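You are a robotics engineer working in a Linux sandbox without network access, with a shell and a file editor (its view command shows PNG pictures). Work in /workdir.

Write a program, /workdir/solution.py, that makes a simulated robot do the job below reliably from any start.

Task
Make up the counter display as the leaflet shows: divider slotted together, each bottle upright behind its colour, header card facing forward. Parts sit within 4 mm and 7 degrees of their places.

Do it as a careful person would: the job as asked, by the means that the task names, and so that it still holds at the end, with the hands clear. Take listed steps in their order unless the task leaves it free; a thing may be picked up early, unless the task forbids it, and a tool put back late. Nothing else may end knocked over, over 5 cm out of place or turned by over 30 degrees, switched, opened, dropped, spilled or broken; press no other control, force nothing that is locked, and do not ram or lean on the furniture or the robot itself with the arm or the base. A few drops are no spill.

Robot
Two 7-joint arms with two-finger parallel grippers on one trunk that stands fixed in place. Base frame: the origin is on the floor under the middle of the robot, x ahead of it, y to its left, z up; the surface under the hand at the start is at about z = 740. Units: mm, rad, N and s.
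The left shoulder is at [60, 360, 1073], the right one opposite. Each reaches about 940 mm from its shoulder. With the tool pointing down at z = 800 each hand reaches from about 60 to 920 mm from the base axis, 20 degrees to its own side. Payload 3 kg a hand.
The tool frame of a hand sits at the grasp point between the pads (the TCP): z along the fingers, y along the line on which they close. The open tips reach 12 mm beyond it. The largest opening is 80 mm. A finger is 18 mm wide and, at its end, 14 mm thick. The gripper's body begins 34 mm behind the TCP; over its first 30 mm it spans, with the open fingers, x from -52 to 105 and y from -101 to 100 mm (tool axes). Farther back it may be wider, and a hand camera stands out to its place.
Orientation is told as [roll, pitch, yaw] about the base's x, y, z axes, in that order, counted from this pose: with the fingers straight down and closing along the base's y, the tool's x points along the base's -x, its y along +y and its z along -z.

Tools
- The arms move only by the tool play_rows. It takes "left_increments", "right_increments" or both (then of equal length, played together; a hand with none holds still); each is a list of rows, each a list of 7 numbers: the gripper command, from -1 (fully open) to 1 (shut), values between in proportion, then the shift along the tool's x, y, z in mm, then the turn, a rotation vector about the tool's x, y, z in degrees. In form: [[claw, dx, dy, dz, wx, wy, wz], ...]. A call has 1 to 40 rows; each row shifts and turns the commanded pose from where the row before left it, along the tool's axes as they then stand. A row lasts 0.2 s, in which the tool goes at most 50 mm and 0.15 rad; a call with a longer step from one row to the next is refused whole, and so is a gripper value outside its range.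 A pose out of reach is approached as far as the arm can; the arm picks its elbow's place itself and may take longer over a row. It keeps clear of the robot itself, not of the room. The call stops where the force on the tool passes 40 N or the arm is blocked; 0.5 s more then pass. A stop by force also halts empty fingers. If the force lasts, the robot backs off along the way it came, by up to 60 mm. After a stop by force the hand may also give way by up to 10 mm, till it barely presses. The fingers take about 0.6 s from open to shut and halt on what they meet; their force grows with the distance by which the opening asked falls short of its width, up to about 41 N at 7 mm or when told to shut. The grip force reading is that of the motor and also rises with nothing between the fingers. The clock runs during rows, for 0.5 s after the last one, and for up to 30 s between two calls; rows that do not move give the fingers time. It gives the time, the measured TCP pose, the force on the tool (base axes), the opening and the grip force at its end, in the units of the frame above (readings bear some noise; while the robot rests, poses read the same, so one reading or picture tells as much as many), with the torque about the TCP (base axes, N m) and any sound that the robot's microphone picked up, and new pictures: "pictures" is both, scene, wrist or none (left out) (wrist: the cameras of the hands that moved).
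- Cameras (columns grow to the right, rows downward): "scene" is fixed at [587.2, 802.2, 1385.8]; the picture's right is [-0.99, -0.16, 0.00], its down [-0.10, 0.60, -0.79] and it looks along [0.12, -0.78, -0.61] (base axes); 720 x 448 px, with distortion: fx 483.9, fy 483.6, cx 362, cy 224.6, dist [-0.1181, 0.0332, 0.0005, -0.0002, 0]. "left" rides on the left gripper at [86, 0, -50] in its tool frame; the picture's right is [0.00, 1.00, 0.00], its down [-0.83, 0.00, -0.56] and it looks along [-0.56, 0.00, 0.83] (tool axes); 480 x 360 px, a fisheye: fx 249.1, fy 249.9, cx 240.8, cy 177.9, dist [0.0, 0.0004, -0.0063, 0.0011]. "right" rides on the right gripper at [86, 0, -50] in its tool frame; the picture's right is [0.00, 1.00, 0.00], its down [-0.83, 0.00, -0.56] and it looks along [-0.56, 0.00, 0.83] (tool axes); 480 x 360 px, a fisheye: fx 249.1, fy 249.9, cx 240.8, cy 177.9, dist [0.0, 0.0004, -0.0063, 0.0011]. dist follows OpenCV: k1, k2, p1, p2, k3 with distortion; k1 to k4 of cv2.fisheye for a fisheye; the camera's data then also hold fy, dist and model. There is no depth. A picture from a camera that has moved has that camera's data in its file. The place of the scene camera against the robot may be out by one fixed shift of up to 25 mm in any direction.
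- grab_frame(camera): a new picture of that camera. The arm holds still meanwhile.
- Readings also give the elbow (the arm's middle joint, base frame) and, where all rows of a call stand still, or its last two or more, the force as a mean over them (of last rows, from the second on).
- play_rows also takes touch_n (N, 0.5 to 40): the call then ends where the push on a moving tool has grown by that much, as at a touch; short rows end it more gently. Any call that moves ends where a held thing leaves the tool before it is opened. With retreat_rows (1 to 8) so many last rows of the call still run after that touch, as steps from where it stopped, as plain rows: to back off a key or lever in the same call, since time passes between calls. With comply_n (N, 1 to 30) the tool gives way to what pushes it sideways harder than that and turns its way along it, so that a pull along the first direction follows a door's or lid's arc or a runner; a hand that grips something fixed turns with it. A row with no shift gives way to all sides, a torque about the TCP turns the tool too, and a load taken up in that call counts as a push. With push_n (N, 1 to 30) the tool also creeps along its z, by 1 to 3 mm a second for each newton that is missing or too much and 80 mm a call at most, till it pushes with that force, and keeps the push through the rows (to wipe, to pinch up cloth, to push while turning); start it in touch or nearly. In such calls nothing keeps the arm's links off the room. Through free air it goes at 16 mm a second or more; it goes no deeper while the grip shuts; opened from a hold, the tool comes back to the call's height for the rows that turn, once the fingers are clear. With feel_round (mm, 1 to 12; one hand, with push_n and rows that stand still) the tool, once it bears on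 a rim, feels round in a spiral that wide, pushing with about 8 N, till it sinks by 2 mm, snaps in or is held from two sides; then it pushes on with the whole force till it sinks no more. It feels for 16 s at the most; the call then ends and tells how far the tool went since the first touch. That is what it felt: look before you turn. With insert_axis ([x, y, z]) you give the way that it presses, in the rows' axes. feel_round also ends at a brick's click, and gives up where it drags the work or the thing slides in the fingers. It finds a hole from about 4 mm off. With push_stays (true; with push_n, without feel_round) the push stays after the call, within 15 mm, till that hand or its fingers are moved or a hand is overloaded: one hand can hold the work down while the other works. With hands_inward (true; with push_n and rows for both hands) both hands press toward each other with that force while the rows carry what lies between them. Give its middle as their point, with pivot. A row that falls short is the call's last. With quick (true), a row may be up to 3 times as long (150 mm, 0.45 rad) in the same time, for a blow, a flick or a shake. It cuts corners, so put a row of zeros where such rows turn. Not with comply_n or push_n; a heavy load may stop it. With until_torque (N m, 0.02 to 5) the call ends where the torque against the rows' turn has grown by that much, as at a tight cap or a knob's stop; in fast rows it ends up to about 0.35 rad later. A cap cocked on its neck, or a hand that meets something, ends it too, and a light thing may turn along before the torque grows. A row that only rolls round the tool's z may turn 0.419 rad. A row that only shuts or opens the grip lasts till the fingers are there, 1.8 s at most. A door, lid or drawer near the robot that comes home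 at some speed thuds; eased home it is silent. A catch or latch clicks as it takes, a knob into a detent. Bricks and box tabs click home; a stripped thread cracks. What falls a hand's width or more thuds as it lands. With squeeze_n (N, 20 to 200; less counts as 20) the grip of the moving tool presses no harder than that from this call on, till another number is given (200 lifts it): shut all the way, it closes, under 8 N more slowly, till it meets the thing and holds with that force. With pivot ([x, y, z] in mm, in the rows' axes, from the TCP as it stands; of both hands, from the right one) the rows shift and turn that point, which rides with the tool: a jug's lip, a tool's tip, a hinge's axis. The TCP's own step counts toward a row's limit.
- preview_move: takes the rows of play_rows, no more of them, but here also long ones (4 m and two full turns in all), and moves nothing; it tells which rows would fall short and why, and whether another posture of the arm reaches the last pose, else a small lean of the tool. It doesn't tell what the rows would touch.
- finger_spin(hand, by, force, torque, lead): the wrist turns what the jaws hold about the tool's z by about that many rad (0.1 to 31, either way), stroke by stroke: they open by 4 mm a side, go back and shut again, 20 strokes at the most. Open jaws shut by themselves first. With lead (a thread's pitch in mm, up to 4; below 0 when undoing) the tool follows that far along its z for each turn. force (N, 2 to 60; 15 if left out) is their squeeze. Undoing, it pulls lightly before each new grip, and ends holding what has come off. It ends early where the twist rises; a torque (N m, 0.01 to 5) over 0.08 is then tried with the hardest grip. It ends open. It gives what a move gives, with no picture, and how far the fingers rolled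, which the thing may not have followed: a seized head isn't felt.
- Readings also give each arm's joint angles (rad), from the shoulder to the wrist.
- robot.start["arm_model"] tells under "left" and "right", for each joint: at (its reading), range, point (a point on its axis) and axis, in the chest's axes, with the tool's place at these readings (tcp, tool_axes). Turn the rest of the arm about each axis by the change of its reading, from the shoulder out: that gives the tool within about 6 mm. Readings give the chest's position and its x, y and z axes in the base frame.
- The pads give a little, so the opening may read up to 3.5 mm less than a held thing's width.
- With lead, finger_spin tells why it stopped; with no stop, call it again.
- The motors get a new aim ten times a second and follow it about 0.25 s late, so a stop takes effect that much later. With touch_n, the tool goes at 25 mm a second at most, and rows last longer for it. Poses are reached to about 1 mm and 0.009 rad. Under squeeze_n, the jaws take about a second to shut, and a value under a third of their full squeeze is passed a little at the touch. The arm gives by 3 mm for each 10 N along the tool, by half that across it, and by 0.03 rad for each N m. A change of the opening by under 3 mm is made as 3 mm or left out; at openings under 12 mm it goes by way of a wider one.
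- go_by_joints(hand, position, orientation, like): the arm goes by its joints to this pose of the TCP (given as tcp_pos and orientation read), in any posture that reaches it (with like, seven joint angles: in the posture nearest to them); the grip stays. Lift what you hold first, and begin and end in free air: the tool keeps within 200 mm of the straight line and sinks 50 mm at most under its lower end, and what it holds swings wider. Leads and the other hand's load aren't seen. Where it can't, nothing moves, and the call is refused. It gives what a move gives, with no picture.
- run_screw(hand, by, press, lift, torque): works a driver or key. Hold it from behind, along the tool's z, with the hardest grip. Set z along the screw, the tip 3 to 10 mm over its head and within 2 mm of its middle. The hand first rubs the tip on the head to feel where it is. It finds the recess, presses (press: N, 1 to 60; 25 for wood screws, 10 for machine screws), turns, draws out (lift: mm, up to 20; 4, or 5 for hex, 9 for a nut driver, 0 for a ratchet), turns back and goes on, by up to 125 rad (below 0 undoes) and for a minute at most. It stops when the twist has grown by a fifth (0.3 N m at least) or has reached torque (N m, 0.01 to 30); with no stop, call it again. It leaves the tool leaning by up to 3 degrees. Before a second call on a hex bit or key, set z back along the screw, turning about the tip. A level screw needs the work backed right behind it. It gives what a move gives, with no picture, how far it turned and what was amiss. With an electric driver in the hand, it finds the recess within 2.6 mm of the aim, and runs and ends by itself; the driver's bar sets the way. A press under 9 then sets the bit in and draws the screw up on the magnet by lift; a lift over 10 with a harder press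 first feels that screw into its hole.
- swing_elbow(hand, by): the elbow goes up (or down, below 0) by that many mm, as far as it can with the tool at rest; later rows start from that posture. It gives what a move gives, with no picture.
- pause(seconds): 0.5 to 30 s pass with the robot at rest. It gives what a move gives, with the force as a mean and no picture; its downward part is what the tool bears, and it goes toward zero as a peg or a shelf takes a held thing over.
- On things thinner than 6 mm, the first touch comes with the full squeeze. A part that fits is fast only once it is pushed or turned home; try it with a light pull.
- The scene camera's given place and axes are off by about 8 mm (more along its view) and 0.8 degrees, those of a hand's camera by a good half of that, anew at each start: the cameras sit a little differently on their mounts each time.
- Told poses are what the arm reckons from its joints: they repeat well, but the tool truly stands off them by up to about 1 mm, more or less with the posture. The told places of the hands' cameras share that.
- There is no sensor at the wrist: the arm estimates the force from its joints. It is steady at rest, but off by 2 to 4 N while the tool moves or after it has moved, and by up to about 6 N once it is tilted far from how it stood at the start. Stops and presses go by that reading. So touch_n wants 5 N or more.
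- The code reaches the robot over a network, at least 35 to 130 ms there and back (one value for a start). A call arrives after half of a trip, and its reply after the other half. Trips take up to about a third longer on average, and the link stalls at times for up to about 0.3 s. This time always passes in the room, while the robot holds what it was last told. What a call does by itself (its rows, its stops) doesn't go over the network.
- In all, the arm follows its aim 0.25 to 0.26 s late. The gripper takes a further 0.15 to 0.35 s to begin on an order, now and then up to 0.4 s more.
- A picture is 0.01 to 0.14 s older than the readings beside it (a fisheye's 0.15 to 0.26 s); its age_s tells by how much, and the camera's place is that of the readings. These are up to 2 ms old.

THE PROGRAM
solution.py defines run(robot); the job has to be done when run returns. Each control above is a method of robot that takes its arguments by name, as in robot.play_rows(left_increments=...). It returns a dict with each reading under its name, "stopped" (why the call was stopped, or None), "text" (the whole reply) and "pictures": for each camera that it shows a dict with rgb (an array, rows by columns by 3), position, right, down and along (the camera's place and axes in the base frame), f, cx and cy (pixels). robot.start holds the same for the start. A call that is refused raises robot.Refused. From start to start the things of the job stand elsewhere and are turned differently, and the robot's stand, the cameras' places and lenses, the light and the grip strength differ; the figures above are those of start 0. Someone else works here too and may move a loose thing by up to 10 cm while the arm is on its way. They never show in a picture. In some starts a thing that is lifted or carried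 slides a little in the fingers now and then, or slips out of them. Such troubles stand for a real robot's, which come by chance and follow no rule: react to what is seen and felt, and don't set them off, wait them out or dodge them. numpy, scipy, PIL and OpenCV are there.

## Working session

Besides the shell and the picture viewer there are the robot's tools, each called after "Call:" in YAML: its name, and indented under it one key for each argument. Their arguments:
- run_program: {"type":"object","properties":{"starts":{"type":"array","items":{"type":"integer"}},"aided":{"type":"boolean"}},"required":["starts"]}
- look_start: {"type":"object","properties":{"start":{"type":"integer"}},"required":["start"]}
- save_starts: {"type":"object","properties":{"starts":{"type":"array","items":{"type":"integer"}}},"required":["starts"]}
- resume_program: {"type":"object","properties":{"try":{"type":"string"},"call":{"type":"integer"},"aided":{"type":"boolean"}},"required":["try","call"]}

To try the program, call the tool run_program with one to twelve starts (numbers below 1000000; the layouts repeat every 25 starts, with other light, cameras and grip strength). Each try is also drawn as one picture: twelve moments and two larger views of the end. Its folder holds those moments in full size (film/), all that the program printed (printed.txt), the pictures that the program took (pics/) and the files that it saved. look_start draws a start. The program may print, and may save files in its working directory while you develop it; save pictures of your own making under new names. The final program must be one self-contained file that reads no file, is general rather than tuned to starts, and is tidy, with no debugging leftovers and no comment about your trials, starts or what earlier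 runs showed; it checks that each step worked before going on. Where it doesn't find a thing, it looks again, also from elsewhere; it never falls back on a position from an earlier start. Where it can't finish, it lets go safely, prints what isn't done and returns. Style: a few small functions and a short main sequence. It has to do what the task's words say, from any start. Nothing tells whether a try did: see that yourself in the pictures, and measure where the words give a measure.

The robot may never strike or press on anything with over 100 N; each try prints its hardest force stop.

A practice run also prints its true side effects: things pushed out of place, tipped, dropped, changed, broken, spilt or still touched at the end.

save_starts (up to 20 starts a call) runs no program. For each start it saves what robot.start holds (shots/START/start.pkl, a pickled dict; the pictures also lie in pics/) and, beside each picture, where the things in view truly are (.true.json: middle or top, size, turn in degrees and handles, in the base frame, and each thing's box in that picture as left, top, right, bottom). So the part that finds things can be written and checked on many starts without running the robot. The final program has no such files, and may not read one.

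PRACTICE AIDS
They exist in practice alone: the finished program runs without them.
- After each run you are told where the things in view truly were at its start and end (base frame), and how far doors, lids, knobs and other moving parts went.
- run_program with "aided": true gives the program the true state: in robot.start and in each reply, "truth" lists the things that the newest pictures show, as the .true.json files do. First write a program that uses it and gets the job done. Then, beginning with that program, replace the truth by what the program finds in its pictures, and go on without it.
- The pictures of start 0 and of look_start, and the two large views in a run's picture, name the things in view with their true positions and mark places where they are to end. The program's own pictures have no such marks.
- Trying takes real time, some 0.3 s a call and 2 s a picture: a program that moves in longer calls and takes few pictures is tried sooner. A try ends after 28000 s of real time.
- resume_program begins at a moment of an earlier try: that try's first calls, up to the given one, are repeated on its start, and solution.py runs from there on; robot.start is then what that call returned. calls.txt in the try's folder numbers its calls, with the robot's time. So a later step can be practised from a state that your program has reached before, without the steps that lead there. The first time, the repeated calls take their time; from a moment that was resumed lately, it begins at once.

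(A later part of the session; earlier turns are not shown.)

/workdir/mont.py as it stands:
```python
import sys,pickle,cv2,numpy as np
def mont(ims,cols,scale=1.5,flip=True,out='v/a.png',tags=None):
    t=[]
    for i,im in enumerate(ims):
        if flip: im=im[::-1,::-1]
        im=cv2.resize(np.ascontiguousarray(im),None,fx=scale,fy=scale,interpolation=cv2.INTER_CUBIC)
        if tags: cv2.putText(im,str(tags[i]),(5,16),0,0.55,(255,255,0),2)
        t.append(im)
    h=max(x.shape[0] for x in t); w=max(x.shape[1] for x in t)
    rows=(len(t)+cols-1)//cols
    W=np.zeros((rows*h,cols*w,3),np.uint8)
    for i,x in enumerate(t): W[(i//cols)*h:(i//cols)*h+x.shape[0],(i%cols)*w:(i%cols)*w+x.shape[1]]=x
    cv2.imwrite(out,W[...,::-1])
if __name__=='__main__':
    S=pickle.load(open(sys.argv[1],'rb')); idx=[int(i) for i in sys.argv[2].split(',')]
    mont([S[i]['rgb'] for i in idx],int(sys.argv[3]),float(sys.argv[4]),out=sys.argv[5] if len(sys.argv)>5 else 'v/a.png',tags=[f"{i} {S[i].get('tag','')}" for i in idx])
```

```bash
cd /workdir && sed -n 1,320p src/p7*.py
```

```text
# ---------------------------------------------------------------- handling

def close_on(arm, hand, thickness):
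    """Comes down along the fingers onto this pose and grips something that thick."""
    start, gap = arm.aim, 40 * (1 - arm.claw)
    arm.go(hand @ pose(z=(inverse(hand) @ start)[2, 3]), step=15)
    if arm.move(hand, step=10, touch_n=8):
        arm.open(0)
        if max(thickness - 4, 1) < arm.gap < thickness + 1.5:
            return
        arm.open(gap)
    arm.go(start, step=15)
    raise Setback('a grip missed')


def let_go(arm, gap, clearance):
    arm.open(gap)
    arm.load = None
    arm.go(arm.aim @ pose(z=clearance), step=12)


def set_down(arm, scene, near, keep_from):
    """Puts the load on the free spot nearest to one place and well away from others. Gives its pose there."""
    place = free_place(arm, scene, near, keep_from)
    log('set down', numbers(arm.holding(place)))  #D
    reach(arm, scene, pose(z=40 if arm.load in CARDS.values() else 26) @ arm.holding(place))
    arm.move(pose(z=-6) @ arm.holding(place), step=4, touch_n=5)
    let_go(arm, arm.gap + 21, 45)
    return place


# ---------------------------------------------------------------- the box and the stand

def grip_holder(arm, scene, holder, grip, thickness):
    """Grips what is at this pose in the frame of the box or the stand, after a last look from just above it."""
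    arm.open(thickness + 19)
    confirm(arm, scene, holder, holder.place @ grip @ pose(z=35))
    close_on(arm, holder.place @ grip, thickness)


def slide(arm, scene, holder, goal, grip, thickness):
    """Slides the box or the stand over the table."""
    confirm(arm, scene, holder, over(arm, holder.place, 945, heading(grip)))
    grip_holder(arm, scene, holder, grip, thickness)
    arm.move(*(between(holder.place, goal)[1:] @ grip), step=14)
    place = arm.pose @ inverse(grip)
    holder.place, holder.shifted = pose(*place[:2, 3], TABLE, yaw=heading(place)), True
    let_go(arm, thickness + 19, 35)
    confirm(arm, scene, holder, over(arm, holder.place, 945, heading(grip)))


def place_box(left, right, scene):
    """Slides the box to where both arms can work in it, after taking bottles out of its way."""
    stand = scene.stand
    on_stand = [(STAND, pose()), (HEADER, HEADER_ASIDE), *((CARDS[name], local) for name, local in stand.parts.items())]
    stand_things = [(shape, base @ local) for shape, local in on_stand for base in (stand.place, plan_stand(stand, left))]
    for cleared in range(4):
        remaining, place, drag = plan_box(scene, left, right, np.r_[cloud(scene.loose() + stand_things), scene.fixtures])
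        if remaining < 6 or cleared == 3 or right.load:
            break
        bottle = min(scene.bottles, key=lambda each: apart(each.place, place))
        move_bottle(right, scene, bottle, bottle.place, keep_from=[place])
    if drag:
        slide(drag[0], scene, scene.box, place, drag[1], 3)
    scene.box.settled = scene.box.place


def keep_box_in_reach(left, right, scene):
    if apart(scene.box.place, scene.box.settled) > 15:
        place_box(left, right, scene)


def pull_stand(arm, scene):
    """Draws the stand toward the arm, if the header is out of reach."""
    goal = plan_stand(scene.stand, arm)
    if apart(goal, scene.stand.place) > 10:
        slide(arm, scene, scene.stand, goal, pose(0, SLOTS[0], 48), 3)


def stand_back(arm, scene):
    """Slides the empty stand back to where it stood."""
    if scene.stand.shifted and not scene.stand.parts and apart(scene.stand.place, scene.stand.home) > 25:
        slide(arm, scene, scene.stand, scene.stand.home, pose(0, SLOTS[0], 26), 19)


# ---------------------------------------------------------------- the cards

def take_card(arm, scene, name):
    stand, shape = scene.stand, CARDS[name]
    grip_holder(arm, scene, stand, stand.parts[name] @ GRIPS[shape], 3)
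    x, _, z, _, pitch, _ = numbers(inverse(arm.pose) @ stand.place @ stand.parts[name])
    arm.load, arm.in_hand = shape, pose(x, 0, z, pitch=pitch)


def header_aside(arm, scene):
    """Slides the header along its slot, out of the way of the hand that takes the strips."""
    stand = scene.stand
    if not is_in_slot(arm, scene, 'header'):
        raise Setback('the header is not in its slot')
    take_card(arm, scene, 'header')
    lifted, aside = pose(0, SLOTS[4], 15), HEADER_ASIDE @ pose(z=1, roll=-1)
    way = lifted @ pose(stand.parts['header'][0, 3]), lifted @ pose(-80), aside
    arm.move(*(arm.holding(stand.place @ local) for local in way), step=8)
    released, expected = arm.pose @ arm.in_hand, stand.place
    let_go(arm, 22, 35)
    stand.parts['header'] = HEADER_ASIDE @ pose(roll=-2)
    search(arm, scene, stand)
    if apart(stand.place, expected) > 5:
        stand.parts['header'], stand.shifted = inverse(stand.place) @ released, True
        raise Setback('the stand moved along with the header')


def pinch_flat(arm, scene, strip):
    """Takes a strip that lies flat by its long edges, with a light grip."""
    shape = CARDS[strip.name]
    turns = [pose(yaw=turn) for turn in (0, 180)]
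    grips = np.array([turn @ pose(x, 0, 12) for turn in turns for x in ((-21, -28) if shape is SHORT else (22, -22))])
    troubles = trouble(arm, strip.place @ grips, scene.obstacles(), 60)
    log('pinch', troubles)  #D
    if troubles.min() > 12:
        raise Unfinished(f'the {strip.name} was dropped where the hand has no room')
    grip = grips[troubles.argmin()]
    arm.open(76)
    confirm(arm, scene, strip, strip.place @ grip @ pose(z=70))
    arm.go(strip.place @ grip @ pose(z=8), step=15)
    arm.move(strip.place @ grip @ pose(z=-5), step=1, touch_n=5)
    arm.go(arm.aim @ pose(z=0.5))
    arm.open(0, squeeze_n=20)
    if not 54 < arm.gap < 60:
        let_go(arm, 76, 60)
        raise Setback('a grip missed')
    arm.load, arm.in_hand = shape, inverse(grip) @ FLAT @ pose(yaw=heading(grip))


def turn_upright(arm, scene):
    """Has the other hand take the flat strip by its end and turn it upright, and takes it back from above."""
    helper, shape = arm.other, arm.load
    end = pose(shape.half_length - 4, 0, 12, pitch=90) @ pose(yaw=180)
    meeting = pose(520, 60 * arm.outward, 1010, yaw=-90 * arm.outward)
    reach(arm, scene, meeting)
    hand, in_hand = arm.pose @ arm.in_hand @ end, inverse(GRIPS[shape] @ pose(z=12))
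    helper.open(24)
    helper.go(hand @ pose(z=200), hand @ pose(z=45))
    try:
        close_on(helper, hand, 3)
        helper.load, helper.in_hand = shape, inverse(end)
        let_go(arm, 80, 130)
        helper.go(helper.holding(meeting @ in_hand), step=20)
        arm.open(22, squeeze_n=200)
        close_on(arm, meeting, 3)
        arm.load, arm.in_hand = shape, in_hand
    finally:
        let_go(helper, 24, 45)
        helper.go(helper.aim @ pose(z=180))
        helper.park()


def is_held_deep(arm, view):
    """Whether the held strip's top edge, which passes close by the camera, shows at full width against the dark pads."""
    pixels = view.project(apply(arm.pose, grid([-10], np.arange(-13, 13.1, 0.2), [-9, -5, -1]))).reshape(-1, 3, 2)
    red = uniform_filter1d(sample(view.smooth, pixels)[..., 0] * (sample(view.warmth, pixels) > 0.2), 3, axis=0)
    darkest, brightest = (extreme(red, 25, axis=0, mode='constant') for extreme in (minimum_filter1d, maximum_filter1d))
    pads = np.percentile(sample(view.smooth, pixels)[..., 0], 20, axis=0)
    return (darkest > np.maximum(1.5 * pads, 0.85 * brightest)).any()


def finds_corner(arm, view):
    """Measures the held card by its lower corner against the table. Tells whether that is about where it should be."""
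    along, across = np.arange(-9, 9, 0.1), np.arange(-5, 5.1, 0.1)
    points = apply(arm.pose @ arm.in_hand, grid(along - arm.load.half_length, across, [0]))
    warmth = sample(view.warmth, view.project(points).reshape(len(along), -1, 2))
    ridge = warmth.max(1)
    rise = ridge[20:] - ridge[:-20]
    if ridge[0] > -0.1 or rise.max() < 0.35:
        log('no corner', ridge[0], rise.max())  #D
        return False
    inside = warmth[rise.argmax() + 20]
    x, y = along[rise.argmax() + 10], across[inside > (inside.max() + ridge[0]) / 2].mean()
    log('corner', x, y, rise.max(), ridge[0])  #D
    arm.in_hand = arm.in_hand @ pose(x, y)
    return True


def seen_from_side(arm, scene, eye):
    """How the held card sits between the fingers, as the other hand's camera shows it from this pose."""
    helper, shape = arm.other, arm.load
    helper.swing(eye)
    view = helper.look()
    helper.park()
    view.blockers += [(hand_in_view(arm.gap), arm.pose), *scene.things()]
    face = grid(np.arange(3 - shape.half_length, shape.half_length - 2, 4), [0], np.arange(3, 56, 4))

    def rated(guess, spans):
        place, quality = fit(view, shape, search_edges(view, shape, guess, spans), (X, Z, PITCH))
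        return place, quality + view.share('orange', apply(place, face))

    slid = grid([4, -10, -24], np.arange(-12, 91, 6) * -np.sign(GRIPS[shape][0, 3]))
    place, score = best(rated(arm.pose @ pose(z=z, pitch=pitch) @ inverse(GRIPS[shape]), {X: 24, Z: 10, PITCH: 4})
                        for z, pitch in slid)
    usual, usual_score = rated(arm.pose @ arm.in_hand, {X: 8, Z: 4, PITCH: 2})
    log('from side', numbers(inverse(arm.pose) @ place @ GRIPS[shape])[[0, 2, 4]], score, 'near', numbers(inverse(arm.pose) @ usual @ GRIPS[shape])[[0, 2, 4]], usual_score)  #D
    return inverse(arm.pose) @ (usual if usual_score > score - 0.08 or score < 1.2 else place)


def roll_level(arm, place):
    """Sets a card that has slid on its lowest corner and rolls it level about that, so that it turns between the fingers.

    Tells whether it then stands at this pose on the table.
    """
    tilt, gripped = np.degrees(np.arctan2(arm.in_hand[0, 2], arm.in_hand[2, 2])), inverse(arm.in_hand)[:3, 3]
    corner = pose(np.sign(tilt) * arm.load.half_length)
    tilted = (place @ corner @ pose(angle / 4, pitch=angle) @ inverse(corner) for angle in np.linspace(tilt, 0, 9))
    way = [pose(*apply(card, gripped), yaw=heading(place)) for card in tilted]
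    arm.go(at_height(way[0], arm.aim[2, 3]), pose(z=35) @ way[0], step=25)
    arm.move(*way, step=5, touch_n=16)
    return apart(arm.pose, way[-1]) < 5 and not arm.move(pose(z=-9) @ way[-1], step=2, touch_n=9)


def grip_afresh(arm, scene):
    """Looks at the held card from the side. If it has slid, stands it between barely open fingers and grips it anew.

    Tells whether that was needed.
    """
    (place, eye), grip = open_spot(arm, scene), GRIPS[arm.load]
    for count in range(8):
        reach(arm, scene, at_height(place @ grip, TABLE + 240))
        arm.in_hand = seen_from_side(arm, scene, eye)
        x, _, z, _, pitch, _ = numbers(arm.in_hand @ grip)
        if abs(x) < 7 and abs(z) < 4 and abs(pitch) < 2.5:
            arm.in_hand = pose(x) @ inverse(grip)
            return count > 0
        if roll_level(arm, place):
            arm.open(8)
            arm.go(place @ grip, step=4)
            arm.open(0)
            arm.in_hand = inverse(arm.pose) @ place
    raise Unfinished("a card doesn't stay straight between the fingers")


def lookout(arm):
    """Where the card is held, counted from its place, for the camera to see both it and the whole box beside it."""
    beside = -np.copysign(75, arm.mount[0, 3])
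    return {LONG: pose(-55, beside, 196), SHORT: pose(-55, 0, 126), HEADER: pose(0, 35, 125)}[arm.load]


def way_in(shape, slot):
    """A card's way into the box as (x, y, z, pitch) of its leading lower corner, counted from where that ends.

    That corner dips in first and finds its wall. A short strip straddles the long one, which stands at the x given
    as slot, and rocks it upright onto the midline before it slides into its notch. The header finds the box's raised back.
    """
    if shape is LONG:
        return [(-5, 0, 54, 4), (-5, 0, 39, 4), (5.5, 0, 39, 4), (5.5, 0, 39, 0), (4.5, 0, 33, 0), (4, 0, 3, 0)]
    if shape is SHORT:
        return [(slot, 9, 61, 4), (slot, 9, 50, 4), (-2.5, 9, 48, 4), (-2.5, 9, 43, 4), (3.5, 9, 43, 4), (3.5, 9, 43, 0),
                (2.5, 9, 32, 0), (2, 9, 30.3, 2.3), (3, 9, 33.7, -2.3), (2.5, 9, 32, 0), (2.5, 0, 32, 0), (2.5, 0, 3, 0)]
    return [(-4.5, -2.5, 64, 2), (-4.5, -2.5, 49, 2), (-4.5, 3.5, 49, 2), (-4.5, 3, 42, 2), (3.5, 2.5, 42, 2),
            (3, 2.5, 42, 0), (1.5, 1, 35, 0), (1, 0.5, 3, 0)]


def find_notch(arm, scene, view, local):
    """How far the long strip's notch lies from where it is expected, as x and y of the short strip at this pose in the box."""
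    expected, blockers = scene.box.place @ PLACES['long strip'], scene.things(but='long strip') + arm.carried()
    place, quality = fit(view, LONG, search_edges(view, LONG, expected, {Y: 4.5}, blockers), ON_TABLE, blockers)
    log('long', numbers(inverse(expected) @ place), quality)  #D
    if quality < 0.4:
        raise Setback("the long strip doesn't stand")
    return (inverse(scene.box.place @ local) @ place @ inverse(PLACES['long strip']) @ local)[:2, 3].clip((-5, -1.5), (5, 1.5))


def height_over(arm, place):
    return (inverse(place) @ arm.pose @ arm.in_hand)[2, 3]


def work_home(arm, place, above_floor):
    """Lowers a card that is well inside the box to the floor. Where it jams, it is eased off and moved to and fro."""
    for _ in range(4):
        if arm.is_at(above_floor) or arm.move(above_floor, step=5, touch_n=7):
            arm.move(pose(z=-9) @ above_floor, step=1.5, touch_n=5)
        log('seated', numbers(inverse(place) @ arm.pose @ arm.in_hand))  #D
        if height_over(arm, place) < 2.5:
            break
        eased = at_height(above_floor, arm.pose[2, 3] + 1.5)
        arm.go(*(eased @ pose(x, y) for x, y in ((0, 0), (2.5, 0), (-2.5, 0), (0, 0), (0, 1.5), (0, -1.5), (0, 0))), step=1)


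def lower_card(arm, place, slot):
    """Lowers the held card into the box, with a halt at each bend of its way. Tells whether it came down to the floor.

    A short strip leads with the corner that tilts the long one least, goes on to rock that upright if it binds,
    and leaves it upright if it has to come out again.
    """
    end = -1 if slot > 0.5 else np.sign(GRIPS[arm.load][0, 3])
    corner = pose(end * arm.load.half_length)
    way = [arm.holding(place @ corner @ pose(end * x, y, z, pitch=end * pitch) @ inverse(corner))
           for x, y, z, pitch in way_in(arm.load, end * slot)]
    arm.go(at_height(way[0], arm.aim[2, 3]), step=15)
    if arm.move(pose(z=10) @ way[0], step=15, touch_n=7):
        arm.move(*np.repeat(way, 3, 0)[2:-2], step=5, touch_n=11 if arm.load is HEADER else 7)
    log('entered', numbers(inverse(place) @ arm.pose @ arm.in_hand))  #D
    if arm.load is SHORT and 30 < height_over(arm, place) < 42:
        for hand in way[-5:]:
            arm.move(hand, step=5, touch_n=7)
    if height_over(arm, place) < 40:
        work_home(arm, place, way[-1])
    elif arm.load is SHORT and height_over(arm, place) < 53 and not is_upright(inverse(way[-1]) @ arm.pose):
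        arm.go(way[1], step=2)
    return height_over(arm, place) < 4


def across_strip(arm):
    """How the brightness changes across the long strip's top between the fingers, in steps of 0.1 mm."""
    view, offsets = arm.look(), np.arange(-80, 81) / 10
    pixels = view.project(apply(arm.pose @ arm.in_hand, grid(np.arange(-24, 40, 2), offsets, [58])))
    return np.gradient(sample(view.smooth, pixels.reshape(-1, len(offsets), 2)).mean((0, 2)))


def stand_free(arm):
    """Lets the long strip come to rest between barely open fingers, until it is seen to stay upright."""
    upright = across_strip(arm)
```

```bash
cd /workdir && sed -n 320,620p src/p7*.py; cat harness.txt; cat xd.txt; cat xc.txt
```

```text
    upright = across_strip(arm)
    for _ in range(4):
        arm.open(0)
        arm.open(4)
        arm.robot.pause(seconds=2)
        arm.open(8)
        shifts = [np.correlate(across_strip(arm), upright, 'same').argmax() - len(upright) // 2 for _ in range(3)]
        log('tilt', shifts)  #D
        if np.abs(shifts).max() < 12 and np.ptp(shifts) < 6:
            return


def insert_card(arm, scene, name):
    """Lowers the held card into its place. If it has slid or is blocked, it is gripped afresh for another try."""
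    box, shape, is_wary = scene.box, CARDS[name], True
    local = easiest(arm, scene, shape, card_places(name))
    for aside in (0, 0, 0, 1, -1, 0, 1, -1):
        view = confirm(arm, scene, box, arm.within_reach(arm.holding(box.place @ local @ lookout(arm))))
        has_corner = shape is not LONG and finds_corner(arm, view)
        looks_right = has_corner if shape is HEADER else is_held_deep(arm, view)
        log('looks right', looks_right)  #D
        if looks_right or not is_wary:
            slot, notch = find_notch(arm, scene, view, local) if shape is SHORT else (0, aside * (shape is HEADER))
            box.parts[name] = local
            if lower_card(arm, box.place @ local @ pose(aside, notch), slot):
                if shape is LONG:
                    stand_free(arm)
                return let_go(arm, 16, 35)
            del box.parts[name]
            arm.rise(arm.aim[2, 3] + 65, step=4)
        is_wary = grip_afresh(arm, scene) or looks_right
    raise Unfinished(f"the {name} doesn't go in")


def draw_out(arm, scene, name):
    """Stands the held card straight, so that it doesn't bind in its slot, and lifts it out. The stand has to stay behind."""
    stand, lift = scene.stand, pose(z=25)
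    x, y, z, _, pitch, _ = numbers(stand.parts.pop(name))
    straight = arm.holding(stand.place @ pose(x, y, z, pitch=pitch))
    arm.go(straight, lift @ straight, step=8)
    view = arm.look()
    stayed, came = (measure(arm, scene, stand, view, place)[1] for place in (stand.place, lift @ stand.place))
    log('drawn', stayed, came)  #D
    if came > max(stayed, 0.55):
        arm.move(straight, step=4, touch_n=7)
        let_go(arm, 22, 35)
        raise Setback(f'the {name} is stuck in the stand')


def fetch_card(arm, scene, name):
    """Takes a card from the stand, or from where it has fallen."""
    if is_in_slot(arm, scene, name):
        take_card(arm, scene, name)
        draw_out(arm, scene, name)
    else:
        pinch_flat(arm, scene, find_fallen(arm, scene, name))


def check_card(arm, scene, name):
    box = scene.box
    turn = 45 if arm.twist(box.place @ box.parts[name]) < 0 else -45
    spot = inverse(box.parts[name]) @ pose(yaw=heading(box.parts[name]))
    if not find_card(arm, scene, box, name, spot, turn, {X: 3, Y: 5, YAW: 2}):
        del box.parts[name]
        raise Setback(f"the {name} isn't in its place")


def put_card(arm, scene, name):
    """Lowers a card into the box and checks that it stands in its place."""
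    box = scene.box
    if not box.parts:
        keep_box_in_reach(arm, arm.other, scene)
    if not arm.load and name not in box.parts:
        fetch_card(arm, scene, name)
    if arm.load and arm.in_hand[2, 2] < 0.5:
        turn_upright(arm, scene)
    if arm.load:
        insert_card(arm, scene, name)
    check_card(arm, scene, name)


# ---------------------------------------------------------------- the bottles

def grip_bottle(arm, scene, bottle):
    """Grips a loose bottle. One that stands gets a last look from just above it."""
    find_bottle(arm, scene, bottle)
    hand, drawback = bottle_grip(arm, bottle.place, scene.obstacles(but=bottle))
    log('bottle grip', numbers(hand), drawback)  #D
    if drawback > 16:
        raise Setback(f'a {bottle.colour} bottle is out of reach or leaves the hand no room')
    seen = pose(*bottle.place[:3, 3], yaw=heading(hand)) if is_upright(bottle.place) else bottle.place
    thickness = 28.8 if (inverse(seen) @ hand)[2, 3] > 80 else 40
    arm.open(thickness + 19.2)
    arm.travel(hand @ pose(z=45))
    if is_upright(seen):
        measure_bottle(arm, scene, bottle)
        if apart(bottle.place, seen) > 8 or not is_upright(bottle.place):
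            raise Setback('a bottle is not where it was')
    close_on(arm, pose(*(bottle.place - seen)[:3, 3]) @ hand, thickness)
    arm.load, arm.in_hand = BOTTLE, inverse(hand) @ seen
    scene.bottles.remove(bottle)
    scene.handled.add(bottle.colour)


def put_aside(arm, scene, bottle, near, keep_from):
    bottle.place = set_down(arm, scene, near, keep_from)
    scene.bottles.append(bottle)


def awkwardness(arm, scene, bottle):
    return np.inf if arm.load else bottle_grip(arm, bottle.place, scene.obstacles(but=bottle))[1]


def move_bottle(arm, scene, bottle, near, keep_from):
    """Moves a loose bottle to a free spot, with the other hand if that has a much better grip on it."""
    if awkwardness(arm.other, scene, bottle) + 4 < awkwardness(arm, scene, bottle):
        arm = arm.other
    grip_bottle(arm, scene, bottle)
    put_aside(arm, scene, bottle, near, keep_from)


def stand_up(arm, scene, bottle):
    """Stands up a bottle that lies, after moving the neighbours that leave the hand no room."""
    find_bottle(min(arm, arm.other, key=lambda each: each.strain(facing(each, bottle.place))), scene, bottle)
    for other in sorted(scene.bottles, key=lambda each: apart(each.middle(), bottle.middle()))[1:5]:
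        if min(awkwardness(each, scene, bottle) for each in (arm, arm.other)) < 3:
            break
        if is_upright(other.place) and apart(other.middle(), bottle.middle()) < 170:
            move_bottle(arm, scene, other, other.place, keep_from=[bottle.middle(), scene.box.place])
    for _ in range(3):
        if not is_upright(bottle.place):
            move_bottle(arm, scene, bottle, bottle.middle(), keep_from=[scene.box.place])


def nearest_bottle(scene, colour):
    """The distance from the box of the nearest loose bottle of this colour, and that bottle."""
    return min(((apart(each.place, scene.box.place), each) for each in scene.bottles if each.colour == colour),
               key=lambda pair: pair[0], default=(np.inf, None))


def take_bottle(arm, scene, colour):
    """Takes a loose bottle of this colour so that it hangs straight below the hand. Any that have fallen are stood up."""
    for bottle in [each for each in scene.bottles if not is_upright(each.place)]:
        stand_up(arm, scene, bottle)
    _, bottle = nearest_bottle(scene, colour)
    if bottle is None:
        raise Setback(f'no {colour} bottle is in sight')
    if awkwardness(arm, scene, bottle) > 12:
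        move_bottle(arm, scene, bottle, bottle.place, keep_from=[scene.box.place])
    for _ in range(4):
        grip_bottle(arm, scene, bottle)
        if is_upright(arm.in_hand):
            return
        put_aside(arm, scene, bottle, bottle.middle(), keep_from=[scene.box.place])
    raise Setback(f"a {colour} bottle can't be gripped from above")


def hangs_straight(arm, view):
    """Measures how the held bottle sits between the fingers. Tells whether it still hangs straight, by its cap."""
    if arm.gap < 20:
        arm.in_hand = inverse(NOZZLE_GRIP)
        return False
    place, quality = fit(view, BOTTLE, search_edges(view, BOTTLE, arm.pose @ arm.in_hand, {X: 3, Y: 2}), (X, Y))
    if quality < 0.43:
        guesses = (search_edges(view, BOTTLE, arm.pose @ pose(pitch=pitch) @ arm.in_hand, {X: 5, Y: 3, Z: 10})
                   for pitch in range(-16, 17, 4))
        tilted, _ = best(fit(view, BOTTLE, guess, (X, Y, Z, ROLL, PITCH)) for guess in guesses)
        log('bottle free', numbers(inverse(place) @ tilted))  #D
        if abs(numbers(inverse(place) @ tilted)[PITCH]) > 7:
            place = tilted
    arm.in_hand = inverse(arm.pose) @ place
    log('bottle_in_hand', numbers(arm.in_hand), quality)  #D
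    return is_upright(arm.in_hand)


def lower_bottle(arm, place):
    """Lowers the held bottle, and a little to each side if it lands on a divider. Tells whether it came down to the floor."""
    for x, y in ((0, 0), (2.5, 0), (-2.5, 0), (0, 2.5), (0, -2.5)):
        above, low, below = (arm.holding(place @ pose(x, y, z)) for z in (63, 4, -5))
        arm.rise(above[2, 3], step=5)
        if arm.move(above, low, step=5, touch_n=7):
            arm.move(below, step=2, touch_n=5)
        log('seated', numbers(inverse(place) @ arm.pose @ arm.in_hand))  #D
        if not 40 < height_over(arm, place) < 62:
            break
    return height_over(arm, place) < 12


def insert_bottle(arm, scene, cell):
    """Lowers the held bottle into its cell. If it has slid or is blocked, it is stood on the table to be gripped afresh."""
    box = scene.box
    local = easiest(arm, scene, BOTTLE, cell_places(*cell))
    views = (confirm(arm, scene, box, arm.holding(box.place @ local @ pose(z=z))) for z in (130, 70))
    arm.rise(TABLE + GRIPS[BOTTLE][2, 3] + 15)
    if hangs_straight(arm, arm.look()) and all(hangs_straight(arm, view) for view in views):
        box.parts[cell] = local
        if lower_bottle(arm, box.place @ local):
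            return let_go(arm, 40, 45)
        del box.parts[cell]
        arm.rise(TABLE + 235, step=10)
    put_aside(arm, scene, Bottle(scene.labels[cell[1]], None), arm.pose, keep_from=[box.place])
    raise Setback("a bottle doesn't go in")


def put_bottle(arm, scene, cell):
    """Stands a bottle of the colour that the label asks for in this cell, unless one has dropped into it, and checks it."""
    box, colour = scene.box, scene.labels[cell[1]]
    if len(box.parts) < len(CARDS):
        keep_box_in_reach(arm.other, arm, scene)
    if not arm.load and cell not in box.parts:
        if any(map(scene.missing, COLOURS)):
            find_bottles(arm, scene)
        if scene.missing(colour) and is_filled(arm, scene, cell):
            return
        take_bottle(arm, scene, colour)
    if arm.load:
        insert_bottle(arm, scene, cell)
    if not is_filled(arm, scene, cell):
        raise Setback("a bottle isn't in its cell")


def fill_row(arm, scene, row):
    """Fills a row, each time with the bottle that has the shortest way."""
    find_bottles(arm, scene)
    while cells := [(row, column) for column in range(len(COLUMNS)) if (row, column) not in scene.box.parts]:
        persist(put_bottle, arm, scene, min(cells, key=lambda cell: nearest_bottle(scene, scene.labels[cell[1]])[0]))


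def bottles_back(arm, scene):
    """Puts back a bottle that isn't needed, if it had to be moved."""
    for bottle in list(scene.bottles):
        home = scene.homes.get(bottle.colour, bottle.place)
        if bottle.colour in scene.handled and apart(bottle.place, home) > 25:
            move_bottle(arm, scene, bottle, home, keep_from=[])


# ---------------------------------------------------------------- the job

def persist(step, *arguments):
    """Does a step, anew after each setback."""
    for _ in range(10):
        try:
            return step(*arguments)
        except Setback as setback:
            reason = setback
            log('SETBACK', setback)  #D
    raise Unfinished(reason)


def make_up_display(left, right, scene):
    persist(survey, left, right, scene)
    persist(place_box, left, right, scene)
    persist(pull_stand, left, scene)
    scene.labels = persist(read_labels, (left, right), scene)
    log(scene.labels)  #D
    persist(header_aside, left, scene)
    for name in ('long strip', 'short strip 1', 'short strip 2', 'short strip 3'):
        persist(put_card, left, scene, name)
    for row in range(len(ROWS)):
        fill_row(right, scene, row)
    persist(put_card, left, scene, 'header')


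def clear_away(arm, scene):
    if arm.load:
        set_down(arm, scene, arm.pose, keep_from=[scene.box.place])
    arm.park()


def attempt(robot, step, *arguments):
    """Does a step, and says what kept it from its end."""
    try:
        step(*arguments)
    except (Unfinished, Setback, robot.Refused) as reason:
        print(f'Stopped: {reason}.')
        log('STOPPED', reason)  #D


def report(scene):
    cards = [f'the {name}' for name in CARDS if name not in scene.box.parts]
    bottles = len(ROWS) * len(COLUMNS) - sum(part not in CARDS for part in scene.box.parts)
    left_out = cards + [f'{bottles} of the bottles'] * (bottles > 0)
    print(f'Not in the display: {", ".join(left_out)}.' if left_out else 'The display is made up.')


def run(robot):
    left, right, scene = Arm(robot, 'left'), Arm(robot, 'right'), Scene()
    left.other, right.other = right, left
    attempt(robot, make_up_display, left, right, scene)
    for arm in sorted((left, right), key=lambda arm: arm.load is None):
        attempt(robot, clear_away, arm, scene)
    attempt(robot, persist, stand_back, left, scene)
    attempt(robot, persist, bottles_back, right, scene)
    for arm in (left, right):
        attempt(robot, arm.park)
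    report(scene)

# ======== dev harness
import pickle as _pickle, traceback as _tb, time as _time
np.set_printoptions(suppress=True, linewidth=250, precision=2)
_LOG = []
_REC = None
def _fmt(a):
    if isinstance(a, (float, np.floating)): return '%.2f' % a
    if isinstance(a, np.ndarray): return '[' + ' '.join('%.1f' % v if abs(v) >= 1 or a.ndim == 1 and len(a) in (2, 3, 6) else '%.2f' % v for v in a.ravel()) + ']'
    if isinstance(a, (list, tuple)): return '(' + ' '.join(_fmt(v) for v in a) + ')'
    return str(a)
def log(*a):
    _LOG.append('%d %s' % (len(_REC.calls) if _REC else 0, ' '.join(_fmt(v) for v in a)))
def snap(arm):
    arm.robot.grab_frame(camera=arm.side)
    log('snap')
def _pack(reply):
    r = dict(reply); r.pop('text', None) if not r.get('stopped') else None
    r['pictures'] = {k: {**p, 'rgb': cv2.imencode('.png', p['rgb'], [cv2.IMWRITE_PNG_COMPRESSION, 1])[1].tobytes()} for k, p in (r.get('pictures') or {}).items()}
    return r
def _unpack(r):
    r = dict(r)
    r['pictures'] = {k: {**p, 'rgb': cv2.imdecode(np.frombuffer(p['rgb'], np.uint8), 1)} for k, p in r['pictures'].items()}
    return r
class _End(BaseException):
    pass
class _Recorder:
    def __init__(self, robot, old=None, upto=0):
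        self.robot, self.old, self.upto, self.calls = robot, old, upto, []
        self.Refused = robot.Refused if robot else type('Refused', (Exception,), {})
        self.start = _unpack(old['start']) if old else robot.start
    def __getattr__(self, name):
        def call(**kw):
            n = len(self.calls)
            if n < self.upto:
                c = self.old['calls'][n]
                assert c[0] == name, (n, c[0], name)
                self.calls.append(c)
                reply = _unpack(c[2])
            else:
                if self.robot is None: raise _End()
                reply = getattr(self.robot, name)(**kw)
                self.calls.append((name, kw, _pack(reply)))
            if 'ound' in reply.get('text', '') and 'sound' in reply.get('text', '').lower(): log('SOUND', [l for l in reply['text'].split('\n') if 'sound' in l.lower()])
            return reply
        return call
_run = run
def run(robot):
    global _REC
    old = _pickle.load(open(_REPLAY[0], 'rb')) if _REPLAY else None
    _REC = _Recorder(robot, old, _REPLAY[1] if _REPLAY else 0)
    t0 = _time.process_time()
    try:
        _run(_REC)
    except Exception:
        log(_tb.format_exc()); print(_tb.format_exc()[-60:])
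    finally:
        log('cpu', _time.process_time() - t0)
        open('log.txt', 'w').write('\n'.join(_LOG) + '\n')
        _pickle.dump({'start': _pack(_REC.start), 'calls': _REC.calls}, open('rec.pkl', 'wb'))
# forced drops (practice only)
import random as _random
_ARMS = {}; _DROP = {'left': None, 'right': None}; _DONE = set(); _WANT = lambda key: True; _KEY = [None]
_ArmInit = Arm.__init__
def _init(self, robot, side):
    _ArmInit(self, robot, side); _ARMS[side] = self
    _random.seed(int(abs(robot.start['left_tcp_pos'][0]) * 10 + robot.start['pictures']['left']['rgb'].sum() % 9973) + _SEED)
Arm.__init__ = _init
_SEED = 0
def _keyed(f):
    def g(arm, scene, key):
        _KEY[0] = key
        try: return f(arm, scene, key)
        finally: _KEY[0] = None; _DROP[arm.side] = None
    return g
put_card, put_bottle = _keyed(put_card), _keyed(put_bottle)
_getattr = _Recorder.__getattr__
def _dropping(self, name):
    call = _getattr(self, name)
    if name != 'play_rows': return call
    def play(**kw):
        side = 'left' if 'left_increments' in kw else 'right'; arm = _ARMS.get(side); rows = kw[side + '_increments']
        if arm and arm.load and arm.claw == 1 and _KEY[0] is not None and _KEY[0] not in _DONE:
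            _DONE.add(_KEY[0])
            if _WANT(_KEY[0]): _DROP[side] = _random.uniform(1, 5.5) - 0.5
        if _DROP[side] is None or not arm.load or arm.claw != 1: return call(**kw)
        k = int(_DROP[side] / 0.2)
        if k >= len(rows):
            _DROP[side] -= len(rows) * 0.2 + 0.5
            return call(**kw)
        _DROP[side] = None; k = max(k, 0); wide = 1 - (arm.gap + 14) / 40
        rows = rows[:k] + [[wide, *row[1:]] for row in rows[k:k + 3]] + [[wide] + [0] * 6] * 2
        call(**{**kw, side + '_increments': rows[:40]})
        reply = call(**{side + '_increments': [[wide, 0, 0, -40, 0, 0, 0]] * 2 + [[1] + [0] * 6]})
        log('FORCED', _KEY[0], reply[side + '_tcp_pos'])
        return {**reply, 'stopped': 'the held thing left the tool (forced)'}
    return play
_Recorder.__getattr__ = _dropping
# cards only
def fill_row(arm, scene, row): pass
```

```bash
cd /workdir && cat t62.py t63.py rp.py ed.py lg; cat x8.txt | head -60
```

```text
from rp import *
import os,time
def getstate(r,n):
    f=f'st_{r}_{n}.pk2'
    if not os.path.exists(f):
        sc=state(r,n); pickle.dump(dict(box=(sc.box.place,sc.box.parts),stand=(sc.stand.place,sc.stand.parts),bottles=[(b.colour,b.place) for b in sc.bottles],fix=sc.fixtures,spots=sc.spots),open(f,'wb'))
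    d=pickle.load(open(f,'rb')); sc=Scene(); sc.box.place,sc.box.parts=d['box']; sc.stand.place,sc.stand.parts=d['stand']; sc.bottles=[Bottle(*b) for b in d['bottles']]; sc.fixtures,sc.spots=d['fix'],d['spots']; return sc
CASES=[('048_start229',LONG),('045_start224',LONG),('048_start238',HEADER),('042_start206',HEADER),('043_start205',HEADER),('054_start228',HEADER),('045_start221',SHORT),('044_start211',LONG),('040_start39',SHORT)]
def case(r):
    n=int([l for l in open(rundir(r)+'/log.txt') if ' fallen ' in l][0].split()[0])
    return n,getstate(r,n-1),[view(r,k) for k in frames(r,n-24,n)[-8:]]
if __name__=='__main__':
    for r,sh in CASES:
        try:
            n,sc,vs=case(r); print(r,n,list(sc.box.parts)[:5],list(sc.stand.parts),[l.strip()[:90] for l in open(rundir(r)+'/log.txt') if ' fallen ' in l][0])
        except Exception as e: print(r,repr(e))
from t62 import *
ims=[]
for r,sh in CASES:
    if len(sys.argv)>1 and not any(a in r for a in sys.argv[1:]): continue
    n,sc,vs=case(r); t=time.time()
    erase(vs,[t for t in sc.things() if t[0] in (STAND,SHORT,LONG)])
    k=max(int(l.split()[0]) for l in open(rundir(r)+'/log.txt') if int(l.split()[0])<n and ('slipped out of the left' in l or 'held up' in l or "isn't in its" in l))
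    P,s=CardSearch(vs,sh).around(hand(r,k,'left')[0][:3,3],240)
    c=apply(P,(0,0,sh.high[:,2].max()/2))
    print(r,np.round(c),np.round(numbers(P)[3:]),round(s,2),round(time.time()-t,1))
    best3=sorted(vs,key=lambda v:-v.sees(apply(P,sh.points)).mean()*abs((v.camera[:3,3]-c)@P[:3,1])/np.linalg.norm(v.camera[:3,3]-c)**2)
    for v in best3[0],best3[2]: 
        im=overlay(v,[(sh,P)],3); k=300/max(im.shape[:2]); im=cv2.resize(im,None,fx=k,fy=k,interpolation=cv2.INTER_AREA); ims.append(cv2.copyMakeBorder(im,0,300-im.shape[0],0,300-im.shape[1],0))
mont(ims,6,0.72,True,'/workdir/v/a.png')
"""offline replay helpers"""
import sys,glob,pickle,types,numpy as np,cv2
from mont import mont
def module(src=None):
    src=src or ''.join(open(f).read() for f in sorted(glob.glob('/workdir/'+__import__('os').environ.get('SRC','src')+'/p*.py')))+open('/workdir/harness.txt').read()+'_REPLAY=None\n'
    m=types.ModuleType('sol'); exec(compile(src,'sol','exec'),m.__dict__); return m
M=module()
globals().update({k:v for k,v in M.__dict__.items() if not k.startswith('__')})
def rundir(r): return sorted(glob.glob(f'/workdir/runs/{r}*'))[0]
_c={}
def rec(r):
    if r not in _c: _c.clear(); _c[r]=pickle.load(open(rundir(r)+'/rec.pkl','rb'))
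    return _c[r]
def mounts(r):
    out=[]
    for l in open(rundir(r)+'/log.txt'):
        if ' mount [' in l: out.append(pose(*map(float,l.split('[')[1].split(']')[0].split())))
    return dict(zip(('right','left'),out))
def hand(r,n,side):
    for c in rec(r)['calls'][:n][::-1]:
        if side+'_tcp_pos' in c[2]: return pose(*c[2][side+'_tcp_pos'],*np.degrees(c[2][side+'_orientation'])),c[2][side+'_finger_gap']
_g={}
def gains(r,side):
    if (r,side) not in _g: _g[r,side]=white_balance(M._unpack(rec(r)['start'])['pictures'][side]['rgb'])
    return _g[r,side]
def view(r,n):
    """view of call n (1-based, a grab_frame)"""
    c=rec(r)['calls'][n-1]; assert c[0]=='grab_frame',c[0]
    side=c[1]['camera']; H,g=hand(r,n,side)
    v=View(M._unpack(c[2])['pictures'][side],mounts(r).get(side,np.eye(4)),gains(r,side),[(hand_in_view(g),H)]); v.hand=H; v.gap=g; v.truth=c[2].get('truth'); v.side=side; v.n=n
    return v
def frames(r,a=0,b=9999): return [i+1 for i,c in enumerate(rec(r)['calls']) if c[0]=='grab_frame' and a<=i+1<=b]
def overlay(v,items,scale=3,crop=True,blockers=(),pad=15,draw=True):
    im=cv2.resize(v.rgb.clip(0,255).astype(np.uint8),None,fx=scale,fy=scale,interpolation=cv2.INTER_CUBIC); al=[]
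    for k,(sh,pl) in enumerate(items):
        p,_=v.outline(sh,pl,blockers)
        if not len(p): continue
        uv=(v.project(apply(pl,p))+0.5)*scale-0.5; al.append(uv)
        if draw:
          for u in uv: cv2.circle(im,(int(u[0]*16),int(u[1]*16)),16,[(255,0,0),(0,255,255),(255,0,255)][k%3],-1,cv2.LINE_AA,4)
    if crop and al:
        al=np.concatenate(al); a=np.maximum(al.min(0)-pad*scale,0).astype(int); b=(al.max(0)+pad*scale).astype(int); im=im[a[1]:b[1],a[0]:b[0]]
    return im
def show(r,ns,cols=3,scale=1,crop=None):
    ims=[view(r,n).rgb.clip(0,255).astype(np.uint8) for n in ns]
    if crop: ims=[im[crop[1]:crop[3],crop[0]:crop[2]] for im in ims]
    mont(ims,cols,scale,True,'/workdir/v/a.png',ns)
def truth(r,n,key):
    return [(t['name'],t['centre'],t['yaw'],t['tilt']) for t in rec(r)['calls'][n-1][2].get('truth') or [] if key in t['name']]
if __name__=='__main__':
    a=sys.argv; ns=[int(x) for x in a[2].split(',')] if '-' not in a[2] else frames(a[1],*map(int,a[2].split('-')))
    show(a[1],ns,int(a[3]) if len(a)>3 else 3,float(a[4]) if len(a)>4 else 1,list(map(int,a[5].split(','))) if len(a)>5 else None)
def state(r,n):
    """(left,right,scene) of the run's own program after n calls, recast into the current code's classes"""
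    src=open(rundir(r)+'/solution.py').read(); m=module(src); old=rec(r); got={}
    f=m.make_up_display
    def g(l,rr,sc): got['s']=l,rr,sc; f(l,rr,sc)
    m.make_up_display=g; m._REC=m._Recorder(None,old,n)
    try: m._run(m._REC)
    except m._End: pass
    l,rr,o=got['s']; sc=Scene()
    for a,b in((sc.box,o.box),(sc.stand,o.stand)): a.place,a.home,a.settled,a.parts=b.place,b.home,b.settled,b.parts
    sc.bottles=[Bottle(b.colour,b.place) for b in o.bottles]; sc.labels,sc.spots,sc.fixtures=o.labels,o.spots,o.fixtures
    return sc
def sub(f,a,b,cnt=1):
    f='/workdir/src/'+f; s=open(f).read(); assert a in s,(f,a); open(f,'w').write(s.replace(a,b,cnt))
def cut(f,a,b,new):
    f='/workdir/src/'+f; s=open(f).read(); i=s.index(a); j=s.index(b,i) if b else len(s); open(f,'w').write(s[:i]+new+s[j:])
P1,P2,P3,P4,P5,P6,P7='p1_geom.py p2_shapes.py p3_vision.py p4_arm.py p5_plan.py p6_find.py p7_job.py'.split()
#!/bin/bash
# lg run from to [all]
f=$(ls -d /workdir/runs/$1* | head -1)/log.txt
awk -v a=${2:-0} -v b=${3:-9999} '$1+0>=a && $1+0<=b' $f | if [ -n "$4" ]; then cat; else grep -v -e '^[0-9]*   [lr] .* $' -e 'snap$' -e 'changed by as much'; fi | sed -e 's/stopped in row \([0-9]*\) ([a-z ]*): the force on the tool changed.*/TOUCH \1/' | cut -c1-${W:-170}
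# header experiments (practice only)
def tru(arm, key='header'):
    arm.robot.pause(seconds=0.5)
    r = arm.robot.grab_frame(camera=arm.side)
    ts = [t for t in r.get('truth') or [] if key in t['name']]
    if not ts:
        r = arm.robot.grab_frame(camera='scene'); ts = [t for t in r.get('truth') or [] if key in t['name']]
    log('truth', [(t['centre'], t['yaw'], t['tilt']) for t in ts]); return ts[0] if ts else None
def lay_flat(arm, scene):
    place, _ = open_spot(arm, scene)
    place = scene.box.place @ pose(-115, 30, yaw=90)
    reach(arm, scene, pose(z=30) @ arm.holding(place))
    arm.move(pose(z=-6) @ arm.holding(place), step=4, touch_n=5)
    arm.open(30); arm.load = None
    arm.go(arm.aim @ pose(y=25), arm.aim @ pose(y=35, z=60), step=10)
    return place
def hand_on_edge(hinge, theta, depth, roll, squeeze=0, gap=80):
    edge = hinge @ pose(0, -(170 - squeeze) * np.cos(np.radians(theta)), 170 * np.sin(np.radians(theta)))
    return edge @ pose(roll=roll) @ pose(0, gap / 2, 12 - depth)
_insert = insert_card
def insert_card(arm, scene, name):
    if name != 'header': return _insert(arm, scene, name)
    log('box', numbers(scene.box.place), 'stand', numbers(scene.stand.place))
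    place = lay_flat(arm, scene)
    arm.get_ready(80)
    t = tru(arm); log(t)
    with contextlib.suppress(Setback): experiment(arm, scene, place, t)
    raise Unfinished('experiment over')
def stand_back(*a): pass
```

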